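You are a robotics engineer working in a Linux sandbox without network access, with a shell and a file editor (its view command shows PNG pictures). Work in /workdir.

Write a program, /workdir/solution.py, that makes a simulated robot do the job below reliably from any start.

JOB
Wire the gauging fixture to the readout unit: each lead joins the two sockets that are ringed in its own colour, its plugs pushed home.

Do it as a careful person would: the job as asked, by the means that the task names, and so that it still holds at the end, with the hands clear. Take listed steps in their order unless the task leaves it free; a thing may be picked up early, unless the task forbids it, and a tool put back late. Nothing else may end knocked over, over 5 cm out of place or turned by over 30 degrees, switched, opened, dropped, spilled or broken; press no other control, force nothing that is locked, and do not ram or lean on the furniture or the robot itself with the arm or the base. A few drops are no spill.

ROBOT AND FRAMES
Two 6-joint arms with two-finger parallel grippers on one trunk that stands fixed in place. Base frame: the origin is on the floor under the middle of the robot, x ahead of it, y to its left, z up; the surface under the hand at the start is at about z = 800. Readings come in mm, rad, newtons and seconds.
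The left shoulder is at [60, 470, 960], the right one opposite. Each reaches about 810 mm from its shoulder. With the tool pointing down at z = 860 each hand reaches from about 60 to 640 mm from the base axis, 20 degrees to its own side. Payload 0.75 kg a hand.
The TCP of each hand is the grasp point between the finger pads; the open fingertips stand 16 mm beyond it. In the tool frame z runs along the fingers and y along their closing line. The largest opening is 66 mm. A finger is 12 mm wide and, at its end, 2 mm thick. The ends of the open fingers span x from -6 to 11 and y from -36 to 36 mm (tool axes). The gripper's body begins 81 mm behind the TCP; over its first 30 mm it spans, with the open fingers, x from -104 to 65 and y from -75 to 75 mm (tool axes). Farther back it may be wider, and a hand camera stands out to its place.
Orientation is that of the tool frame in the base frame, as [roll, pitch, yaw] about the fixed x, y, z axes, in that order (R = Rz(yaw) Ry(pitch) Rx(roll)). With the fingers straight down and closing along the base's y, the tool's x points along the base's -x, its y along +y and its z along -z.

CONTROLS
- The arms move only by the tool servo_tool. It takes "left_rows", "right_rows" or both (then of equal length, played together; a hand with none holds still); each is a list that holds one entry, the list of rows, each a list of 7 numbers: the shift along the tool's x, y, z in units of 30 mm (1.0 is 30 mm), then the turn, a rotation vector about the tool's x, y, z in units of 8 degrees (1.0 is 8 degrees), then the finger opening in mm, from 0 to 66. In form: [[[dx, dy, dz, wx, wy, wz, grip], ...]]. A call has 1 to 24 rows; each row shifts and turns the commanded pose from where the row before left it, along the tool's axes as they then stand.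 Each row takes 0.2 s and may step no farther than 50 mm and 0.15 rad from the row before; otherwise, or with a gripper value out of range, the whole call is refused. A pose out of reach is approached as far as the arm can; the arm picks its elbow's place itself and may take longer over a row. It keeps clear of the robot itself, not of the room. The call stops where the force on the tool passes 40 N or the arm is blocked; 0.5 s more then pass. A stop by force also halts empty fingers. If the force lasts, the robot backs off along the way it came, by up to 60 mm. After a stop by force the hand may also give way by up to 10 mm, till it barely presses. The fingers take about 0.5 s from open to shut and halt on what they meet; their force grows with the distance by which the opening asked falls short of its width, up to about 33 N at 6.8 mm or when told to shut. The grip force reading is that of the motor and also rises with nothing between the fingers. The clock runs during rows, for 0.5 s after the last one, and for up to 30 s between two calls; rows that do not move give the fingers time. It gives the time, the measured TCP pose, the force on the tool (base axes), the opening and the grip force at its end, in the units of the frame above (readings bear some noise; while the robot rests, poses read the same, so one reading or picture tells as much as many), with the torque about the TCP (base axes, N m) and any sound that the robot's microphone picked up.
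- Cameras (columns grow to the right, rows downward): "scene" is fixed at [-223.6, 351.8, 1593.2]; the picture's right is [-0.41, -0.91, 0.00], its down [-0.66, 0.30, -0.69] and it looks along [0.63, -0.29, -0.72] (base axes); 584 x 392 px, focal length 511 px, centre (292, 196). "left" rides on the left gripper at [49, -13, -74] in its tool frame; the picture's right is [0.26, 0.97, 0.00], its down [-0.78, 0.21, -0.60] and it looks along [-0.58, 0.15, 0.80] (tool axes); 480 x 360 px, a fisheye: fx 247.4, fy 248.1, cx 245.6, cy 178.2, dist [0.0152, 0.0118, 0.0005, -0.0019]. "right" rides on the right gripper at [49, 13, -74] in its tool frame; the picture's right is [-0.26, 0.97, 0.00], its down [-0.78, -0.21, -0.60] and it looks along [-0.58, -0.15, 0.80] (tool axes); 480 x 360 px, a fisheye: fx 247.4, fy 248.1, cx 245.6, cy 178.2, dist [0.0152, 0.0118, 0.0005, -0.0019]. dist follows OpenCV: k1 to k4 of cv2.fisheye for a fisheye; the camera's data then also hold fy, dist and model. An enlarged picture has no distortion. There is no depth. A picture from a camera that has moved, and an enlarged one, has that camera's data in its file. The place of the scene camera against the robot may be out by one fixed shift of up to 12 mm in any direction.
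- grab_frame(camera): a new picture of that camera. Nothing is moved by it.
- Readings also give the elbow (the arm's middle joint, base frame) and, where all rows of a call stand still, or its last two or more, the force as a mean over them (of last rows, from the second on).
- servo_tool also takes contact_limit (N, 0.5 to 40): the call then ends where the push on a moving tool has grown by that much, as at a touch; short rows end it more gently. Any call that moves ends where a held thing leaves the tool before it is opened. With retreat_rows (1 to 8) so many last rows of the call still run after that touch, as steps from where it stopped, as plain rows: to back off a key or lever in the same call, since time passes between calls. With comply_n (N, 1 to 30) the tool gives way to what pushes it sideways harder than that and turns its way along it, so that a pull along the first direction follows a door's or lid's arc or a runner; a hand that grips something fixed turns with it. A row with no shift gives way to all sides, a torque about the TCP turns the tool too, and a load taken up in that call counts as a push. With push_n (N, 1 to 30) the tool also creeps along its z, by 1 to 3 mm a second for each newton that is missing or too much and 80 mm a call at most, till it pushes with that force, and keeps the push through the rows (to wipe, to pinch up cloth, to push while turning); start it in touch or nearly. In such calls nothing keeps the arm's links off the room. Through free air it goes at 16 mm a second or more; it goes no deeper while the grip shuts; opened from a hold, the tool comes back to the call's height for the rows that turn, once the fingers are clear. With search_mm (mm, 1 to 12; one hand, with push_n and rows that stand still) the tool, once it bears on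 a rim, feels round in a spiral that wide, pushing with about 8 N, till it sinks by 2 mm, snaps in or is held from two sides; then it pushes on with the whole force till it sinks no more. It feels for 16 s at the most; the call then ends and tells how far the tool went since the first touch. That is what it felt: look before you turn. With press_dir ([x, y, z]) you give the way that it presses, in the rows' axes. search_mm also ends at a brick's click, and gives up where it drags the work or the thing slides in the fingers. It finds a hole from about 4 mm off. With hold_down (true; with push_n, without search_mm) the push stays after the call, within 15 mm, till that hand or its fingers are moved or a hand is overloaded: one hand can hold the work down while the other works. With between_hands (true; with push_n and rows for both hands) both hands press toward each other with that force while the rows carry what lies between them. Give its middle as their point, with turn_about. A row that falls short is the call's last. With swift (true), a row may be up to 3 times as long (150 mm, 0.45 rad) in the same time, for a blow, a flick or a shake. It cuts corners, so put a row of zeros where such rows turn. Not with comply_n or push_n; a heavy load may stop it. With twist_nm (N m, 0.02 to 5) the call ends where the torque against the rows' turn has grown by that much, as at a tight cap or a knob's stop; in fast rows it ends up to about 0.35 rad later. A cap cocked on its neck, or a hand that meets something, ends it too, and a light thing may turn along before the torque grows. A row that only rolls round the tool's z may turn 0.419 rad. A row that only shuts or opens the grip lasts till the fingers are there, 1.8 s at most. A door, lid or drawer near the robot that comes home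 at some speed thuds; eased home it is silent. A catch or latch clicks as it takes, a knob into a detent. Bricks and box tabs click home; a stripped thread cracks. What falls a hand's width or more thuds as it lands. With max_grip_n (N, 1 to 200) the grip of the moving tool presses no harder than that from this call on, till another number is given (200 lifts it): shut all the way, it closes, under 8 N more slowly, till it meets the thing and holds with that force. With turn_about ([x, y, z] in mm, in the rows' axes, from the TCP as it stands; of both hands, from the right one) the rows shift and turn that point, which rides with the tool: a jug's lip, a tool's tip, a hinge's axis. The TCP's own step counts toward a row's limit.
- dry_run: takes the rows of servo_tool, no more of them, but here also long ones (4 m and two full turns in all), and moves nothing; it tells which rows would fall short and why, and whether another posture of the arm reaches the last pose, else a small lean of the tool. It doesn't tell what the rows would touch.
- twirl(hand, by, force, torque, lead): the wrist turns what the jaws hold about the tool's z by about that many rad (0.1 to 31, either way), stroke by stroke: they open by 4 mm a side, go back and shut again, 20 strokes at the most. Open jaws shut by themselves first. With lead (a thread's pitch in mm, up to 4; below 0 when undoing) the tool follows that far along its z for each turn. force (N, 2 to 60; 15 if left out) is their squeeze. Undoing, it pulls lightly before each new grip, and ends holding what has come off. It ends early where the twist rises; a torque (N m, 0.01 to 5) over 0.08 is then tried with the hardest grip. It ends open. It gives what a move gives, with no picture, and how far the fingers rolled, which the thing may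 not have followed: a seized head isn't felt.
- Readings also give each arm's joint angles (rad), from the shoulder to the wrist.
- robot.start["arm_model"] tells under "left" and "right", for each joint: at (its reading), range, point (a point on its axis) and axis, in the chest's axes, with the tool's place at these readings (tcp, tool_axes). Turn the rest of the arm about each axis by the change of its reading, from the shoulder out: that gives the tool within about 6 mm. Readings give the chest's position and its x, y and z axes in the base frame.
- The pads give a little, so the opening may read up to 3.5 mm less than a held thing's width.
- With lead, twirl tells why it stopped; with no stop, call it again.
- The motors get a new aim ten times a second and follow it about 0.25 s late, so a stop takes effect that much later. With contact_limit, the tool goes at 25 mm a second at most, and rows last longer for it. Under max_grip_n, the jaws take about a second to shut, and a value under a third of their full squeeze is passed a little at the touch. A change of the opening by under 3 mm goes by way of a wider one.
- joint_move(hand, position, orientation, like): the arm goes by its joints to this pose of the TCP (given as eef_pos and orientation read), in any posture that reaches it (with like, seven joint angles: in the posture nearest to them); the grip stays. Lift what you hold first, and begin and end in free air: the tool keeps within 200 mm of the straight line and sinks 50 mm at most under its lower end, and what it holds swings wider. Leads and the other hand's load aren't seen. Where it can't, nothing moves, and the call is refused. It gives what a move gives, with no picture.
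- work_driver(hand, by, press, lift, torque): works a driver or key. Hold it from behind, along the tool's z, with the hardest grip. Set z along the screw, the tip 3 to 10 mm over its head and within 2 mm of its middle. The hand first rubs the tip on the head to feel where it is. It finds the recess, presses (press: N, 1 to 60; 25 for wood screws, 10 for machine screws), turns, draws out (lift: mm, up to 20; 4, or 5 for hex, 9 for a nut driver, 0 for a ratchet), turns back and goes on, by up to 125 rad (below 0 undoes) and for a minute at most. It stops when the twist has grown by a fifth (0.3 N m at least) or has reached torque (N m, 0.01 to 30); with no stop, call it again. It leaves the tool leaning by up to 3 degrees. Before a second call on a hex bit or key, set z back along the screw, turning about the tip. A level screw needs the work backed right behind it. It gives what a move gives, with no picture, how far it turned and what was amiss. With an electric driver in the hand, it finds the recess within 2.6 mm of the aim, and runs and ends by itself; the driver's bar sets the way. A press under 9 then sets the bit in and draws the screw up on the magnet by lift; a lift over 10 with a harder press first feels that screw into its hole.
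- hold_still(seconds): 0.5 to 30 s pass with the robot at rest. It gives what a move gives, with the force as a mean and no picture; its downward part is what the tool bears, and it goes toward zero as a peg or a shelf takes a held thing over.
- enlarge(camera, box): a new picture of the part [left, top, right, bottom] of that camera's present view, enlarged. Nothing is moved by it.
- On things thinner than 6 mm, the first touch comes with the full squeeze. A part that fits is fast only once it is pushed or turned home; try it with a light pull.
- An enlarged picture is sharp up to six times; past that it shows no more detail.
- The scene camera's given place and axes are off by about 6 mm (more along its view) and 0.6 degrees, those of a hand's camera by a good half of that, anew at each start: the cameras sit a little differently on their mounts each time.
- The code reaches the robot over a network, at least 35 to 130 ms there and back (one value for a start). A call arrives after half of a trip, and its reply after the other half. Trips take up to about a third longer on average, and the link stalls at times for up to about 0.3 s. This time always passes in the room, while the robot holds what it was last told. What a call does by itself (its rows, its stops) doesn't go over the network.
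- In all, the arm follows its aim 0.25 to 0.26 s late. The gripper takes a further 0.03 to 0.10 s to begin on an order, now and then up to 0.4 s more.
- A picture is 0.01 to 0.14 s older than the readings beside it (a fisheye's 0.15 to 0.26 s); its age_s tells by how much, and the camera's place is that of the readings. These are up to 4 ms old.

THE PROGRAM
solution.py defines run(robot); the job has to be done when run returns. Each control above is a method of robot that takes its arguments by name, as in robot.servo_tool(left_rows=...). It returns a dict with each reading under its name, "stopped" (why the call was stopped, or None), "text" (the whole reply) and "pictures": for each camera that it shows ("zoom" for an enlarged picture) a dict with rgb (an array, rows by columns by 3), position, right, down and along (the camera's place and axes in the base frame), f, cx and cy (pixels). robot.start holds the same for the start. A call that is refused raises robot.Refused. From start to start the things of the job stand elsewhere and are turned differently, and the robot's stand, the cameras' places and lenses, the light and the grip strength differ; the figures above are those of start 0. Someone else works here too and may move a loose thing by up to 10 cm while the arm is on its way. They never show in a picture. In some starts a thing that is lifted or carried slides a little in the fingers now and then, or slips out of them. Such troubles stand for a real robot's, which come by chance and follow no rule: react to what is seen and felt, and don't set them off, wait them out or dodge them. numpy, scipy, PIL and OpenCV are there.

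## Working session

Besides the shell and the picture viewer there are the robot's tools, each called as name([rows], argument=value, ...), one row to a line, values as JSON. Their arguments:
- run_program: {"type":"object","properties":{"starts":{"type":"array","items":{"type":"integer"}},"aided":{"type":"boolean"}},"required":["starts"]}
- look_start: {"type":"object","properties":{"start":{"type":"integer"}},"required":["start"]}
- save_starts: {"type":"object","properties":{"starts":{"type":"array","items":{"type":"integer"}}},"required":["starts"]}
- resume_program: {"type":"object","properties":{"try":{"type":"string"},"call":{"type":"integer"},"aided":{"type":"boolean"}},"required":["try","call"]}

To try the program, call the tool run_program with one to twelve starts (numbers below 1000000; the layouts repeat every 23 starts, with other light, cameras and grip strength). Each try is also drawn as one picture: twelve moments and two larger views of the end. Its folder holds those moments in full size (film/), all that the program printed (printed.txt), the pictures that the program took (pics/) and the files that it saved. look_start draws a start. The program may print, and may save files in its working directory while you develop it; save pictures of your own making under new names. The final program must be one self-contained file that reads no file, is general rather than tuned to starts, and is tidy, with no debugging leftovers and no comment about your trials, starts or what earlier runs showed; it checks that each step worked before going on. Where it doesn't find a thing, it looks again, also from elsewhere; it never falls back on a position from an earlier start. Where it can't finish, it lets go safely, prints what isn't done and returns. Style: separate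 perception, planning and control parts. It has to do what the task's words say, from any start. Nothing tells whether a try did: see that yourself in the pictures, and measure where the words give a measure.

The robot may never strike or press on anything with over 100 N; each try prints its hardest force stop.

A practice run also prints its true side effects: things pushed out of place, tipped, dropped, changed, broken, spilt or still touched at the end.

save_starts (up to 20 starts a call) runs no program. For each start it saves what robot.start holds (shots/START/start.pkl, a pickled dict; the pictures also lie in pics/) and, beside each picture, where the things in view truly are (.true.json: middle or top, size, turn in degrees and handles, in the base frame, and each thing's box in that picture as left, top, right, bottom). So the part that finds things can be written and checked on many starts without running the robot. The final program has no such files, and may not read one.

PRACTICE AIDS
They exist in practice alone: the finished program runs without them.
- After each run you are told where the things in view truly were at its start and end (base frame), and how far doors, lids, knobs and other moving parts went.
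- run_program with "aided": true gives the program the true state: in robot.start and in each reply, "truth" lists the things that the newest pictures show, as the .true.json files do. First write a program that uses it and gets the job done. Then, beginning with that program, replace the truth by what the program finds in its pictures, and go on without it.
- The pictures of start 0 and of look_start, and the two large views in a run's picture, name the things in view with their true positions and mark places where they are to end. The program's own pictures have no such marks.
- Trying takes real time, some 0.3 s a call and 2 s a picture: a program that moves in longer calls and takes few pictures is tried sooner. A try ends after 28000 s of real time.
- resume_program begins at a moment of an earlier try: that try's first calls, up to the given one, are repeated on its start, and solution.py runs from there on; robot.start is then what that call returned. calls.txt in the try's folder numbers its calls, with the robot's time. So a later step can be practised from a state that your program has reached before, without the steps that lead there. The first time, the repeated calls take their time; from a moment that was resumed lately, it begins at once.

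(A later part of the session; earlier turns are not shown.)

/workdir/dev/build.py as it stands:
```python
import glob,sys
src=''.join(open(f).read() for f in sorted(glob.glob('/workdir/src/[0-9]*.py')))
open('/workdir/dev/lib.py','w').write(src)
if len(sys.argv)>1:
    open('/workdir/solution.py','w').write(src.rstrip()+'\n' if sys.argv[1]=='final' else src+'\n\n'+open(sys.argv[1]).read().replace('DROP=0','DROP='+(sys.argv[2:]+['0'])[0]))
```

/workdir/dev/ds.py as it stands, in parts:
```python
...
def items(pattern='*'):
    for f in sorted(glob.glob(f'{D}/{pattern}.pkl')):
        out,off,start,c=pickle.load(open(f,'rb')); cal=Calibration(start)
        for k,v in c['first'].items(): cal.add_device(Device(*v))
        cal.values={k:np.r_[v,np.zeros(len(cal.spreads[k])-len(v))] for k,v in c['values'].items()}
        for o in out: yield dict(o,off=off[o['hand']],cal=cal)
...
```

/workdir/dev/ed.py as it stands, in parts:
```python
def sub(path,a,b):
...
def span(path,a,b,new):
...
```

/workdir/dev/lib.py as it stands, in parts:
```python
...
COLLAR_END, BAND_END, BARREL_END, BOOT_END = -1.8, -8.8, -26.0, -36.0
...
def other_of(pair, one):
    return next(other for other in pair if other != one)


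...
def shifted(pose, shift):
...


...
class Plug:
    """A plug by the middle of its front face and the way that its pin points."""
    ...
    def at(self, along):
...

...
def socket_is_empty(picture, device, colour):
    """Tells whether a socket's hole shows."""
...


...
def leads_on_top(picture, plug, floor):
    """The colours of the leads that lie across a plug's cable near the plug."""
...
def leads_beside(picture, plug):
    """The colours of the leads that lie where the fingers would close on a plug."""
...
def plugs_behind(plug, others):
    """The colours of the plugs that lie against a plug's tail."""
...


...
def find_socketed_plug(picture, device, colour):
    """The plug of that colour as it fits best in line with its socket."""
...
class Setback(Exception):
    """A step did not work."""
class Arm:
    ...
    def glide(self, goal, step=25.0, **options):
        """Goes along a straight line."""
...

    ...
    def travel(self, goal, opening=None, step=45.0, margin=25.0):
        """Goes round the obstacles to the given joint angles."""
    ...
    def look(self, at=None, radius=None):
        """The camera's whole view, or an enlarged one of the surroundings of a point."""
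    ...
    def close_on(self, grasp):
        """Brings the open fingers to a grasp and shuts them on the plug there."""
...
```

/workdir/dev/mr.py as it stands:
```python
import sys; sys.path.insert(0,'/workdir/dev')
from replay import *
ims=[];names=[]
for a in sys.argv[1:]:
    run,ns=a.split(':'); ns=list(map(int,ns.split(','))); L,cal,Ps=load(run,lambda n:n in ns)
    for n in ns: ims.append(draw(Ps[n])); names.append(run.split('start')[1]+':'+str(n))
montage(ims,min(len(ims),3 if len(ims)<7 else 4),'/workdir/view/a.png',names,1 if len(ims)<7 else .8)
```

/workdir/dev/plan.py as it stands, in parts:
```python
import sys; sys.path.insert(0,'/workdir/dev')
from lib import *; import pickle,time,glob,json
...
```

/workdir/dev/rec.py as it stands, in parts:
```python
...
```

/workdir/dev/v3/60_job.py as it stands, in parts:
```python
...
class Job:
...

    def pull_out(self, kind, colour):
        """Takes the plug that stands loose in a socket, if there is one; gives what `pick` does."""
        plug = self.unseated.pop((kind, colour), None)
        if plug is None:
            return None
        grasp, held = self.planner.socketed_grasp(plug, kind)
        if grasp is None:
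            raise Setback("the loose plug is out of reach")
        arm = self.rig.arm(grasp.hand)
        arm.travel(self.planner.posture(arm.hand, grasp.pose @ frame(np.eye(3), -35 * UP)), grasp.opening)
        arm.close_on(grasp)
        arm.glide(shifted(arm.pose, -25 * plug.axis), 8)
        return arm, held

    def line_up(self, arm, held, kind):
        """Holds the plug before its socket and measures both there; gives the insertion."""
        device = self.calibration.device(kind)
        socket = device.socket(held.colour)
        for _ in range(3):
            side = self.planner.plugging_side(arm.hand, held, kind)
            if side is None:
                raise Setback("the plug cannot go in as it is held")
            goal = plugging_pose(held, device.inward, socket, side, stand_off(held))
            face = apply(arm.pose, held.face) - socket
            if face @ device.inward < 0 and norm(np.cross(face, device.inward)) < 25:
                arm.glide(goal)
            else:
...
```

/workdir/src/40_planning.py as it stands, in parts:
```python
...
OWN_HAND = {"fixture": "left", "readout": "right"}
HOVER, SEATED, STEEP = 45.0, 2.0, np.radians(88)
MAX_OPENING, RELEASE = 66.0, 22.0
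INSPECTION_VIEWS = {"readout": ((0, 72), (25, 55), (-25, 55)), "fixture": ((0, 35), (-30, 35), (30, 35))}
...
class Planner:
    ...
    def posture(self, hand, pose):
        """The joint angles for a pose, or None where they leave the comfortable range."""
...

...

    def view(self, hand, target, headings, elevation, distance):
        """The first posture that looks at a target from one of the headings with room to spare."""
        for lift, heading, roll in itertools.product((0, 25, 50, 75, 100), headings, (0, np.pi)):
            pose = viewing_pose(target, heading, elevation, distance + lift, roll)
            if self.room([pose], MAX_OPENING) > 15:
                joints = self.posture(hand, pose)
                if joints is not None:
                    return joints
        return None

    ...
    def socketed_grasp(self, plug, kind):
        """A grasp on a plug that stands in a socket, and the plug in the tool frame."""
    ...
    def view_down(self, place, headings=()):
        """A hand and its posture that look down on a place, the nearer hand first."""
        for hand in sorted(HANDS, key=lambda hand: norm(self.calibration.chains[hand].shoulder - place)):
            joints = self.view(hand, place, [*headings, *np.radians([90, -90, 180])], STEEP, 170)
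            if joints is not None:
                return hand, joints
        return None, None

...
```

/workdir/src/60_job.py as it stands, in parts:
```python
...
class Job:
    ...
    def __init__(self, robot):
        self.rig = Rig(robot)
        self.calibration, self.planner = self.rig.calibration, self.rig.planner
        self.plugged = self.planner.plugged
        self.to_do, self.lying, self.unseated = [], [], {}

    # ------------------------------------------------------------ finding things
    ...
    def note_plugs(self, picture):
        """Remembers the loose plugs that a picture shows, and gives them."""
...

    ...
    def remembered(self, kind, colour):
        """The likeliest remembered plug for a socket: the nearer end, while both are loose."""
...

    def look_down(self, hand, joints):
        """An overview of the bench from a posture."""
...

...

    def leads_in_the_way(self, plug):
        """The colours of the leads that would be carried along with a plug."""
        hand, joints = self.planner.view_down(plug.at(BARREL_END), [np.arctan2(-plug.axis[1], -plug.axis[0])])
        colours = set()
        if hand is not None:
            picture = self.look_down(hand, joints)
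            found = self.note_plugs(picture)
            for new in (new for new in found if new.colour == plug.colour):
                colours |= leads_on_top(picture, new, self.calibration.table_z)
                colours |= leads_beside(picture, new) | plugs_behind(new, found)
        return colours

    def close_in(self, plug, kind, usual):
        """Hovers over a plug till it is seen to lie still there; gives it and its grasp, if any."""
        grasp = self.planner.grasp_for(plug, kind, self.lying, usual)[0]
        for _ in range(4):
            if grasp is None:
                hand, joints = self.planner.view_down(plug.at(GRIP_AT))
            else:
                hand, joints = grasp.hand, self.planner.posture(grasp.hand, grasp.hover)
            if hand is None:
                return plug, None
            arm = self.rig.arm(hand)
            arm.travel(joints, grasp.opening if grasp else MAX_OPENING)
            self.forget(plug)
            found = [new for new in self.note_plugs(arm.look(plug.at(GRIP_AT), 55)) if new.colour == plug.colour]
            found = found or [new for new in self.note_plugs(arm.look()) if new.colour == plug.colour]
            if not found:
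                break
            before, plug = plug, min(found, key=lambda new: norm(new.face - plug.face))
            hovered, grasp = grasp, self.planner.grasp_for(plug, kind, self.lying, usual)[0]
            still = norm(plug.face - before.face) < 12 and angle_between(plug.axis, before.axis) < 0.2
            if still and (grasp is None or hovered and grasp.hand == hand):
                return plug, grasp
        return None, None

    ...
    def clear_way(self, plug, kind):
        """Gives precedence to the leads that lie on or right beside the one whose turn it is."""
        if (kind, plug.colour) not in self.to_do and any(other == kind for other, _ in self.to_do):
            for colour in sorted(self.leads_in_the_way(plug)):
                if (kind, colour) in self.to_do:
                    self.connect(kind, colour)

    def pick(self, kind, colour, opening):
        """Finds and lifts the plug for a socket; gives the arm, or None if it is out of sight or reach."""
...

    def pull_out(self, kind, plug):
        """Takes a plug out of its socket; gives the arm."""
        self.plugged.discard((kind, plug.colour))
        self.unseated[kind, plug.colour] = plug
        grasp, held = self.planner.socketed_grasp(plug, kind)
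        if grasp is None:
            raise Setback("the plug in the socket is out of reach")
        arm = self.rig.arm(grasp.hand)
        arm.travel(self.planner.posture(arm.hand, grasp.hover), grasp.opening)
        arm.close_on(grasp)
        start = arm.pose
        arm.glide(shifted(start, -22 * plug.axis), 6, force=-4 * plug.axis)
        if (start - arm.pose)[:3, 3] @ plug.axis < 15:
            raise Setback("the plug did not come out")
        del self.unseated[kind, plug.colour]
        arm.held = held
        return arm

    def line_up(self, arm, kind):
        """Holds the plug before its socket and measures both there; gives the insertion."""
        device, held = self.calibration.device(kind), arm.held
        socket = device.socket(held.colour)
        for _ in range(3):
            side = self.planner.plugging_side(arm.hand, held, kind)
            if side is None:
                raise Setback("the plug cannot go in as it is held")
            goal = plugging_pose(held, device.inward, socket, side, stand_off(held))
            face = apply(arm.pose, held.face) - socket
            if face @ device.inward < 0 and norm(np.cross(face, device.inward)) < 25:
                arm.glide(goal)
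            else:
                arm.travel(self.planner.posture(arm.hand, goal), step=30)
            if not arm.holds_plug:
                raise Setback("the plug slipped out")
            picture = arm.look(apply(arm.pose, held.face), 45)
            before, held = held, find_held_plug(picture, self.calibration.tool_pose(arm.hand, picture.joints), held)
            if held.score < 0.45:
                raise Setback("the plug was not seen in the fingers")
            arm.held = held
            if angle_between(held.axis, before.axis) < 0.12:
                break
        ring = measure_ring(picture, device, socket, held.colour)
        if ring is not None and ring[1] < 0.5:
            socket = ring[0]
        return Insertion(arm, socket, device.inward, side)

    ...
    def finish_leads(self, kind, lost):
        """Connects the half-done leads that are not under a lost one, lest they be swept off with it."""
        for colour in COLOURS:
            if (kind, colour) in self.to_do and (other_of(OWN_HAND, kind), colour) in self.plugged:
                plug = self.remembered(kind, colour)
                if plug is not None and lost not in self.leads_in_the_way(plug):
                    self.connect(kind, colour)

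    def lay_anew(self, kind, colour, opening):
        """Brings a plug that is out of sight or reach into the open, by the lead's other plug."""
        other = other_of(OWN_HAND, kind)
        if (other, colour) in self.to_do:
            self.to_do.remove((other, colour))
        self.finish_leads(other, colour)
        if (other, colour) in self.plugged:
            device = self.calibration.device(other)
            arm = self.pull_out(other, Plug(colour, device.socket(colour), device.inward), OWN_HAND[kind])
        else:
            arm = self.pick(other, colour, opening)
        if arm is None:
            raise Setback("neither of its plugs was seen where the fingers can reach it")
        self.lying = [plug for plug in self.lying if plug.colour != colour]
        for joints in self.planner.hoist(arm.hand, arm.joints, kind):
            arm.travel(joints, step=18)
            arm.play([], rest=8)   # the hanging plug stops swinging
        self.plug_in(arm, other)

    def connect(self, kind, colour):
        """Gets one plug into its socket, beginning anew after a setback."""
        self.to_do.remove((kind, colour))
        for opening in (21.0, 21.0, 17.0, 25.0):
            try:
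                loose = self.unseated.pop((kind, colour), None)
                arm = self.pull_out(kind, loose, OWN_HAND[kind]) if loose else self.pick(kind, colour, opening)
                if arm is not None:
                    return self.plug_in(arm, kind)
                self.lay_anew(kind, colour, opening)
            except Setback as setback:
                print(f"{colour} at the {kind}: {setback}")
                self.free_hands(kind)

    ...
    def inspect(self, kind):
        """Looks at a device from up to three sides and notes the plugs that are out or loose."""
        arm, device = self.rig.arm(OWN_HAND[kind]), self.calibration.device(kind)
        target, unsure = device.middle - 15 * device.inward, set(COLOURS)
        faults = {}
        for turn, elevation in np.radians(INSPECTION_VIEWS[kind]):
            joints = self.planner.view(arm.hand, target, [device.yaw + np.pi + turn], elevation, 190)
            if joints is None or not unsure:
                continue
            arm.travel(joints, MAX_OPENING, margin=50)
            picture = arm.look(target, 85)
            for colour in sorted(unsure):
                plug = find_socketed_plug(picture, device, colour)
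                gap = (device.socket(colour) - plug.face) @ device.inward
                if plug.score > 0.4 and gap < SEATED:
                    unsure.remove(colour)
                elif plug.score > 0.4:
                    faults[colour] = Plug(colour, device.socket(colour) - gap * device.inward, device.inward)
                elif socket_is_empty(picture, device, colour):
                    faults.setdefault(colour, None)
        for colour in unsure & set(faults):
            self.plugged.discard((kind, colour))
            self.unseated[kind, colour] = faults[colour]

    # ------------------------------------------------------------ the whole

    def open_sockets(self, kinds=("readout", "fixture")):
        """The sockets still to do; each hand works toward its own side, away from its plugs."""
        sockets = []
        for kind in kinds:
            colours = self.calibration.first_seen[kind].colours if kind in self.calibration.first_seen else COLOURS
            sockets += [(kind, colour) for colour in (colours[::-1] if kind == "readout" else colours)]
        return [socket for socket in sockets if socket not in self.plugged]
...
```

View /workdir/view/a.png

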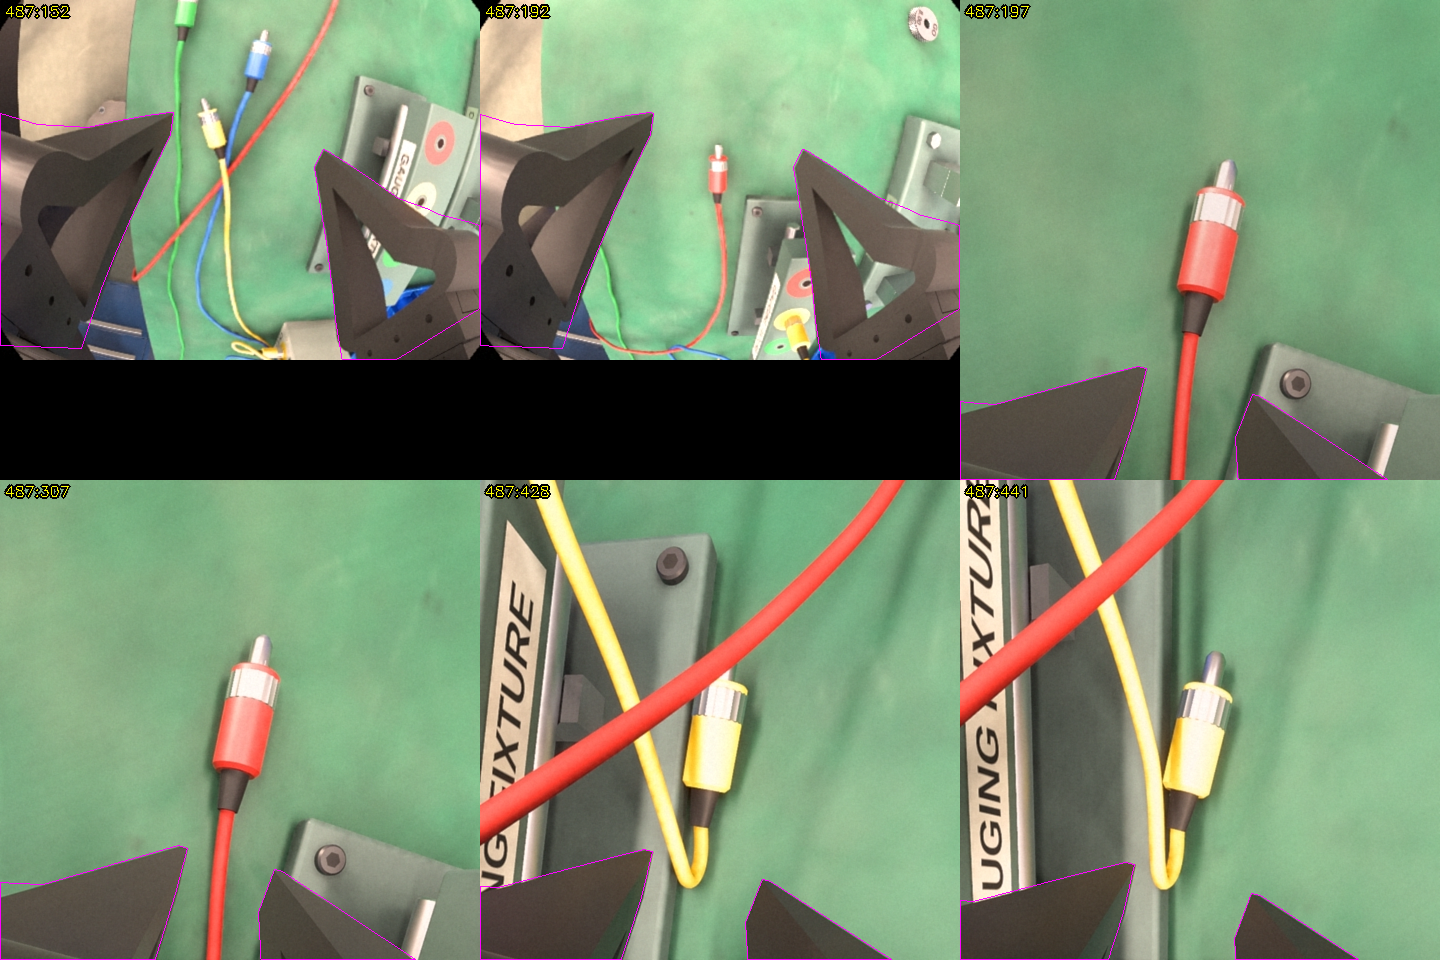

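```bash
cd /workdir && cat > /tmp/e.py <<'E'
import sys; sys.path.insert(0,'/workdir/dev')
from ed import *
span('60_job.py','    def pull_out','    def line_up','''    def pull_out(self, kind, colour):
        """Takes a plug out of its socket; gives the arm."""
        device = self.calibration.device(kind)
        plug = Plug(colour, device.socket(colour) - self.unseated[kind, colour] * device.inward, device.inward)
        grasp, held = self.planner.socketed_grasp(plug, kind)
        if grasp is None:
            raise Setback("the plug in the socket is out of reach")
        arm = self.rig.arm(grasp.hand)
        arm.travel(self.planner.posture(arm.hand, grasp.hover), grasp.opening)
        arm.close_on(grasp)
        start = arm.pose
        arm.glide(shifted(start, -22 * plug.axis), 6, force=-4 * plug.axis)
        if (start - arm.pose)[:3, 3] @ plug.axis < 15:
            raise Setback("the plug did not come out")
        del self.unseated[kind, colour]
        arm.held = held
        return arm

    def fetch(self, kind, colour, opening):
        """Gets hold of the plug for a socket, be it loose or in there; gives the arm, or None."""
        if (kind, colour) in self.plugged:
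            self.plugged.remove((kind, colour))
            self.unseated[kind, colour] = 0.0
        return self.pull_out(kind, colour) if (kind, colour) in self.unseated else self.pick(kind, colour, opening)

''')
span('60_job.py','''        if (other, colour) in self.plugged:
            device''','''        if arm is None:
            raise Setback("neither''','''        arm = self.fetch(other, colour, opening)
''')
span('60_job.py','''                loose = self.unseated.pop''','''                if arm is not None:
                    return self.plug_in''','''                arm = self.fetch(kind, colour, opening)
''')
sub('60_job.py','''        self.to_do, self.lying, self.unseated = [], [], {}
''','''        self.to_do, self.lying = [], []
        self.unseated = {}   # plugs that stand in their sockets but may not be home, with their gaps
''')
span('60_job.py','''        faults = {}
''','''    # ------------------------------------------------------------ the whole''','''        gaps = {}
        for turn, elevation in np.radians(INSPECTION_VIEWS[kind]):
            joints = self.planner.view(arm.hand, target, [device.yaw + np.pi + turn], elevation, 190)
            if joints is None or not unsure:
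                continue
            arm.travel(joints, MAX_OPENING, margin=50)
            picture = arm.look(target, 85)
            for colour in sorted(unsure):
                plug = find_socketed_plug(picture, device, colour)
                if plug.score > 0.4:
                    gaps[colour] = (device.socket(colour) - plug.face) @ device.inward
                elif socket_is_empty(picture, device, colour):
                    gaps.setdefault(colour, np.inf)
            unsure -= {colour for colour, gap in gaps.items() if gap < SEATED}
        for colour, gap in gaps.items():
            socket = kind, colour
            if gap >= SEATED:
                self.plugged.discard(socket)
            elif socket in self.unseated:
                self.plugged.add(socket)
            self.unseated.pop(socket, None)
            if SEATED <= gap < np.inf:
                self.unseated[socket] = gap

''')
E
python /tmp/e.py; python dev/build.py; python dev/mr.py 032_start510:151,178,180,237 032_start556:159,240; (cd dev; OMP_NUM_THREADS=1 timeout 500 python plan.py > /tmp/plan_new.txt; cat /tmp/plan_new.txt)
```

```text
Traceback (most recent call last):
  File "/workdir/dev/plan.py", line 18, in <module>
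    st,cal,pl,T=setup(s); out=[]; t=time.time()
                ~~~~~^^^
  File "/workdir/dev/plan.py", line 6, in setup
    st=pickle.load(open(f'shots/{s}/start.pkl','rb')); cal=Calibration(st); pl=Planner(cal); cal.has_sighted=lambda *a:True
                   ~~~~^^^^^^^^^^^^^^^^^^^^^^^^^^^^^
FileNotFoundError: [Errno 2] No such file or directory: 'shots/0/start.pkl'
```

View /workdir/view/a.png

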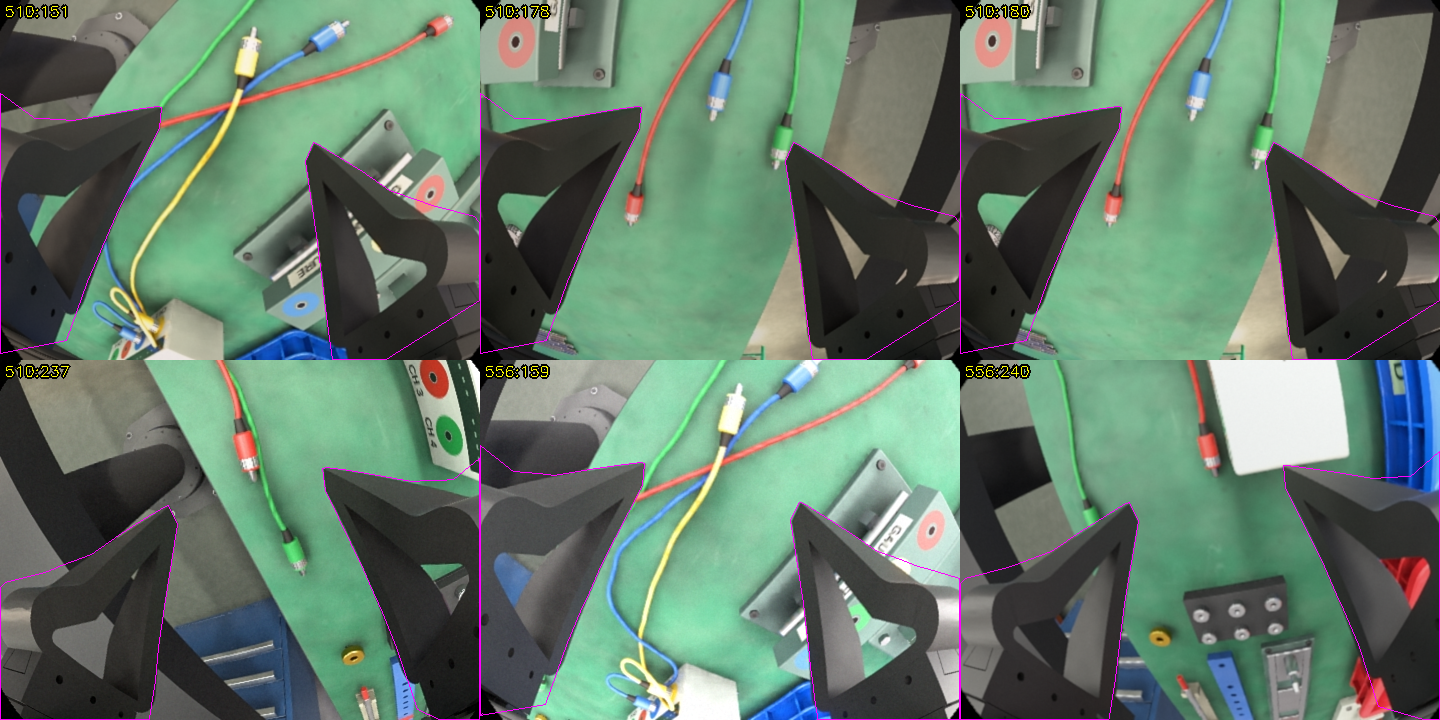

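```bash
cd /workdir && cat > /tmp/e.py <<'E'
import sys; sys.path.insert(0,'/workdir/dev')
from ed import *
sub('40_planning.py','def view(self, hand, target, headings, elevation, distance):','def view(self, hand, target, headings, elevation, distance, rolls=(0, np.pi)):')
sub('40_planning.py','headings, (0, np.pi)):','headings, rolls):')
sub('40_planning.py','''            joints = self.view(hand, place, [*headings, *np.radians([90, -90, 180])], STEEP, 170)
            if joints is not None:
                return hand, joints
''','''            for ways, rolls in ((headings, [0]), (np.radians([90, -90, 180]), [0, np.pi])):
                joints = self.view(hand, place, ways, STEEP, 170, rolls)
                if joints is not None:
                    return hand, joints
''')
span('60_job.py','    def leads_in_the_way','    def close_in','''    def leads_in_the_way(self, plug):
        """The colours of the leads that lie on a plug's lead, and of those where the fingers would close."""
        hand, joints = self.planner.view_down(plug.at(BARREL_END), [np.arctan2(-plug.axis[1], -plug.axis[0])])
        on_top, beside = set(), set()
        if hand is not None:
            picture = self.look_down(hand, joints)
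            found = self.note_plugs(picture)
            for new in (new for new in found if new.colour == plug.colour):
                on_top |= leads_on_top(picture, new, self.calibration.table_z) | plugs_behind(new, found)
                beside |= leads_beside(picture, new)
        return on_top, beside

    def lies_under(self, kind, colour, upper):
        """Tells whether a lead's loose end is seen to lie under the lead `upper`."""
        plug = self.remembered(kind, colour)
        return plug is not None and upper in self.leads_in_the_way(plug)[0]

''')
sub('60_job.py','''            for colour in sorted(self.leads_in_the_way(plug)):
                if (kind, colour) in self.to_do:
                    self.connect(kind, colour)
''','''            on_top, beside = self.leads_in_the_way(plug)
            for colour in sorted(on_top) + sorted(beside - on_top):
                if (kind, colour) in self.to_do and (colour in on_top or not self.lies_under(kind, colour, plug.colour)):
                    self.connect(kind, colour)
''')
sub('60_job.py','''            if (kind, colour) in self.to_do and (other_of(OWN_HAND, kind), colour) in self.plugged:
                plug = self.remembered(kind, colour)
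                if plug is not None and lost not in self.leads_in_the_way(plug):
                    self.connect(kind, colour)
''','''            half_done = (kind, colour) in self.to_do and (other_of(OWN_HAND, kind), colour) in self.plugged
            if half_done and not self.lies_under(kind, colour, lost):
                self.connect(kind, colour)
''')
E
python /tmp/e.py; python dev/build.py; OMP_NUM_THREADS=1 timeout 550 python dev/plan.py > /tmp/plan_new.txt; cat /tmp/plan_new.txt
```

```text
0 V7 22/-18>0(-0.4,1.2) 30>0(-0.6,1.0) 30>0(-0.6,0.9) 30>0(-0.7,0.8) V7 30>102(1.6,0.9) 30>114(1.8,0.8) 30>114(1.7,0.9) 30>114(1.5,0.9) i i 3.5
1 V7 22/-12>0(-0.4,1.1) 30>0(-0.6,0.9) 30>0(-0.6,0.8) 30>0(-0.7,0.7) V7 30>114(1.8,0.6) 30>114(1.7,0.7) 30>114(1.7,0.8) 30>114(1.6,0.8) i i 3.5
2 V7 14/-12>0(-0.2,1.1) 30>0(-0.6,0.9) 30>0(-0.7,0.8) 30>0(-0.7,0.7) V7 30>102(1.6,0.8) 30>114(1.9,0.7) 30>114(1.8,0.8) 30>114(1.7,0.8) i i 3.7
3 V7 14/-12>0(-0.2,1.0) 30>0(-0.7,0.8) 30>0(-0.7,0.7) 30>0(-0.8,0.6) V7 30>102(1.7,0.7) 30>114(2.0,0.6) 22>102(1.8,1.0) 30>102(1.5,0.9) i i 3.5
4 V7 30>-15(-0.4,0.8) 30/-6>0(-0.5,1.1) none 30>0(-0.6,0.8) V7 30>114(1.6,0.7) 30>114(1.5,0.8) 30>114(1.5,0.9) 30>114(1.4,0.9) i i 3.1
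5 V7 22/-12o17>0(-0.4,0.9) 30>0(-0.7,0.8) 30>0(-0.7,0.7) 30>0(-0.8,0.6) V7 30>102(1.7,0.7) 30>114(2.0,0.6) 30>102(1.6,0.8) 30>102(1.5,0.9) i i 3.4
6 V7 22/-12o17>0(-0.4,0.9) 30o16>0(-0.7,0.8) 30o16>0(-0.7,0.7) 30>0(-0.8,0.6) V7 30>102(1.7,0.7) 30>114(2.0,0.6) 30/6>102(1.6,0.8) 30>102(1.5,0.9) i i 3.3
7 V7 22/-12>0(-0.4,0.9) 30>0(-0.7,0.8) 30>0(-0.7,0.7) 30>0(-0.8,0.6) V7 30>102(1.7,0.7) 30>114(2.0,0.6) 30>102(1.6,0.8) 30>102(1.5,0.9) i i 3.5
8 V7 30/-6>0(-0.6,1.0) 30>0(-0.6,0.9) 6>0(-0.1,1.0) 30>0(-0.7,0.7) V7 30>102(1.6,0.8) 30>114(1.9,0.7) 30>114(1.8,0.8) 30>114(1.7,0.8) i i 3.5
9 V7 14>0(-0.2,1.0) 30>0(-0.7,0.8) 30>0(-0.7,0.7) 30>0(-0.8,0.6) V7 30>102(1.7,0.7) 30>114(2.0,0.6) 22/6>102(1.8,1.0) 30>102(1.5,0.9) i i 3.1
10 V7 30>0(-0.7,0.7) 30>0(-0.7,0.7) 30>0(-0.8,0.6) 30>0(-0.8,0.5) V7 30>102(1.5,0.7) 30>114(1.8,0.5) 30>102(1.5,0.8) 30>114(1.8,0.7) i i 3.0
11 V7 22/-6>0(-0.4,1.0) 30>0(-0.6,0.9) 30>0(-0.7,0.8) 30>0(-0.7,0.7) V7 30>102(1.6,0.8) 30>114(1.9,0.7) 30>114(1.8,0.8) 30>114(1.7,0.8) i i 3.1
12 V7 30>0(-0.7,0.7) 30>0(-0.7,0.7) 30>0(-0.8,0.6) 30>0(-0.8,0.5) V7 30>102(1.5,0.7) 30>114(1.8,0.5) 30/6>102(1.5,0.8) 30>114(1.8,0.7) i i 2.9
13 V7 30/-12>0(-0.6,1.0) 30>0(-0.6,0.9) 30/-6>0(-0.7,0.8) 30>0(-0.7,0.7) V7 30>102(1.6,0.8) 30>114(1.9,0.7) 30>114(1.8,0.8) 30>114(1.7,0.8) i i 3.1
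14 V7 22/-18>0(-0.4,0.8) 30>0(-0.7,0.7) 30>0(-0.8,0.6) 30>0(-0.8,0.5) V7 30>102(1.5,0.7) 30>114(1.8,0.5) 30>102(1.5,0.8) 30>114(1.8,0.7) i i 3.0
15 V7 22/-18o17>0(-0.4,1.1) 30>0(-0.6,0.9) 30>0(-0.6,0.8) 30>0(-0.7,0.7) V7 30>114(1.8,0.6) 30>114(1.7,0.7) 30/6>114(1.7,0.8) 30>114(1.6,0.8) i i 3.2
16 V7 30/-6>0(-0.6,0.8) 30>0(-0.6,0.7) 30>0(-0.7,0.6) 30>0(-0.7,0.5) V7 30>102(1.4,0.7) 30>114(1.6,0.5) 30>114(1.6,0.6) 30>114(1.6,0.7) i i 3.0
17 V7 30>0(-0.6,0.8) 30>0(-0.7,0.8) 30>0(-0.7,0.7) 30>0(-0.8,0.6) V7 30>102(1.7,0.7) 30>114(2.0,0.6) 30/6>102(1.6,0.8) 30>102(1.5,0.9) i i 3.2
18 V7 6/-6>0(-0.1,1.0) 30>0(-0.8,0.6) 30>0(-0.8,0.5) 30>15(-0.9,0.7) V7 30>162(-1.5,0.6) 30>102(1.5,0.6) 22>102(1.8,0.8) 30>102(1.5,0.8) i i 3.0
19 V7 30/-18>0(-0.6,0.9) 30>0(-0.6,0.8) 30>0(-0.7,0.7) 30>0(-0.7,0.6) V7 30>102(1.5,0.7) 30>114(1.8,0.6) 22>102(1.7,1.0) 30>114(1.7,0.8) i i 3.2
20 V7 14/-18o17>0(-0.2,1.3) 30>0(-0.6,1.0) 30>0(-0.6,0.9) 30>0(-0.7,0.8) V7 30>102(1.6,0.9) 30>114(1.8,0.8) 30>114(1.7,0.9) 30>114(1.5,0.9) i i 3.1
21 V7 14/-12>0(-0.2,1.1) 30>0(-0.6,0.8) 30>0(-0.6,0.7) 30>0(-0.7,0.6) V7 30>114(1.6,0.6) 30>114(1.6,0.6) 6>-174(-2.0,1.2) 30>114(1.6,0.8) i i 2.9
22 V7 22/-12>0(-0.4,1.0) 30>0(-0.6,0.9) 30>0(-0.7,0.8) 30>0(-0.7,0.7) V7 30>102(1.6,0.8) 30>114(1.9,0.7) 30>114(1.8,0.8) 30>114(1.7,0.8) i i 3.1
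```

```bash
cd /workdir && python dev/build.py dev/trace.py && python -c "print([s%23 for s in (579,602,625,648,580,581,593,590)])"
```

```text
[4, 4, 4, 4, 5, 6, 18, 15]
```

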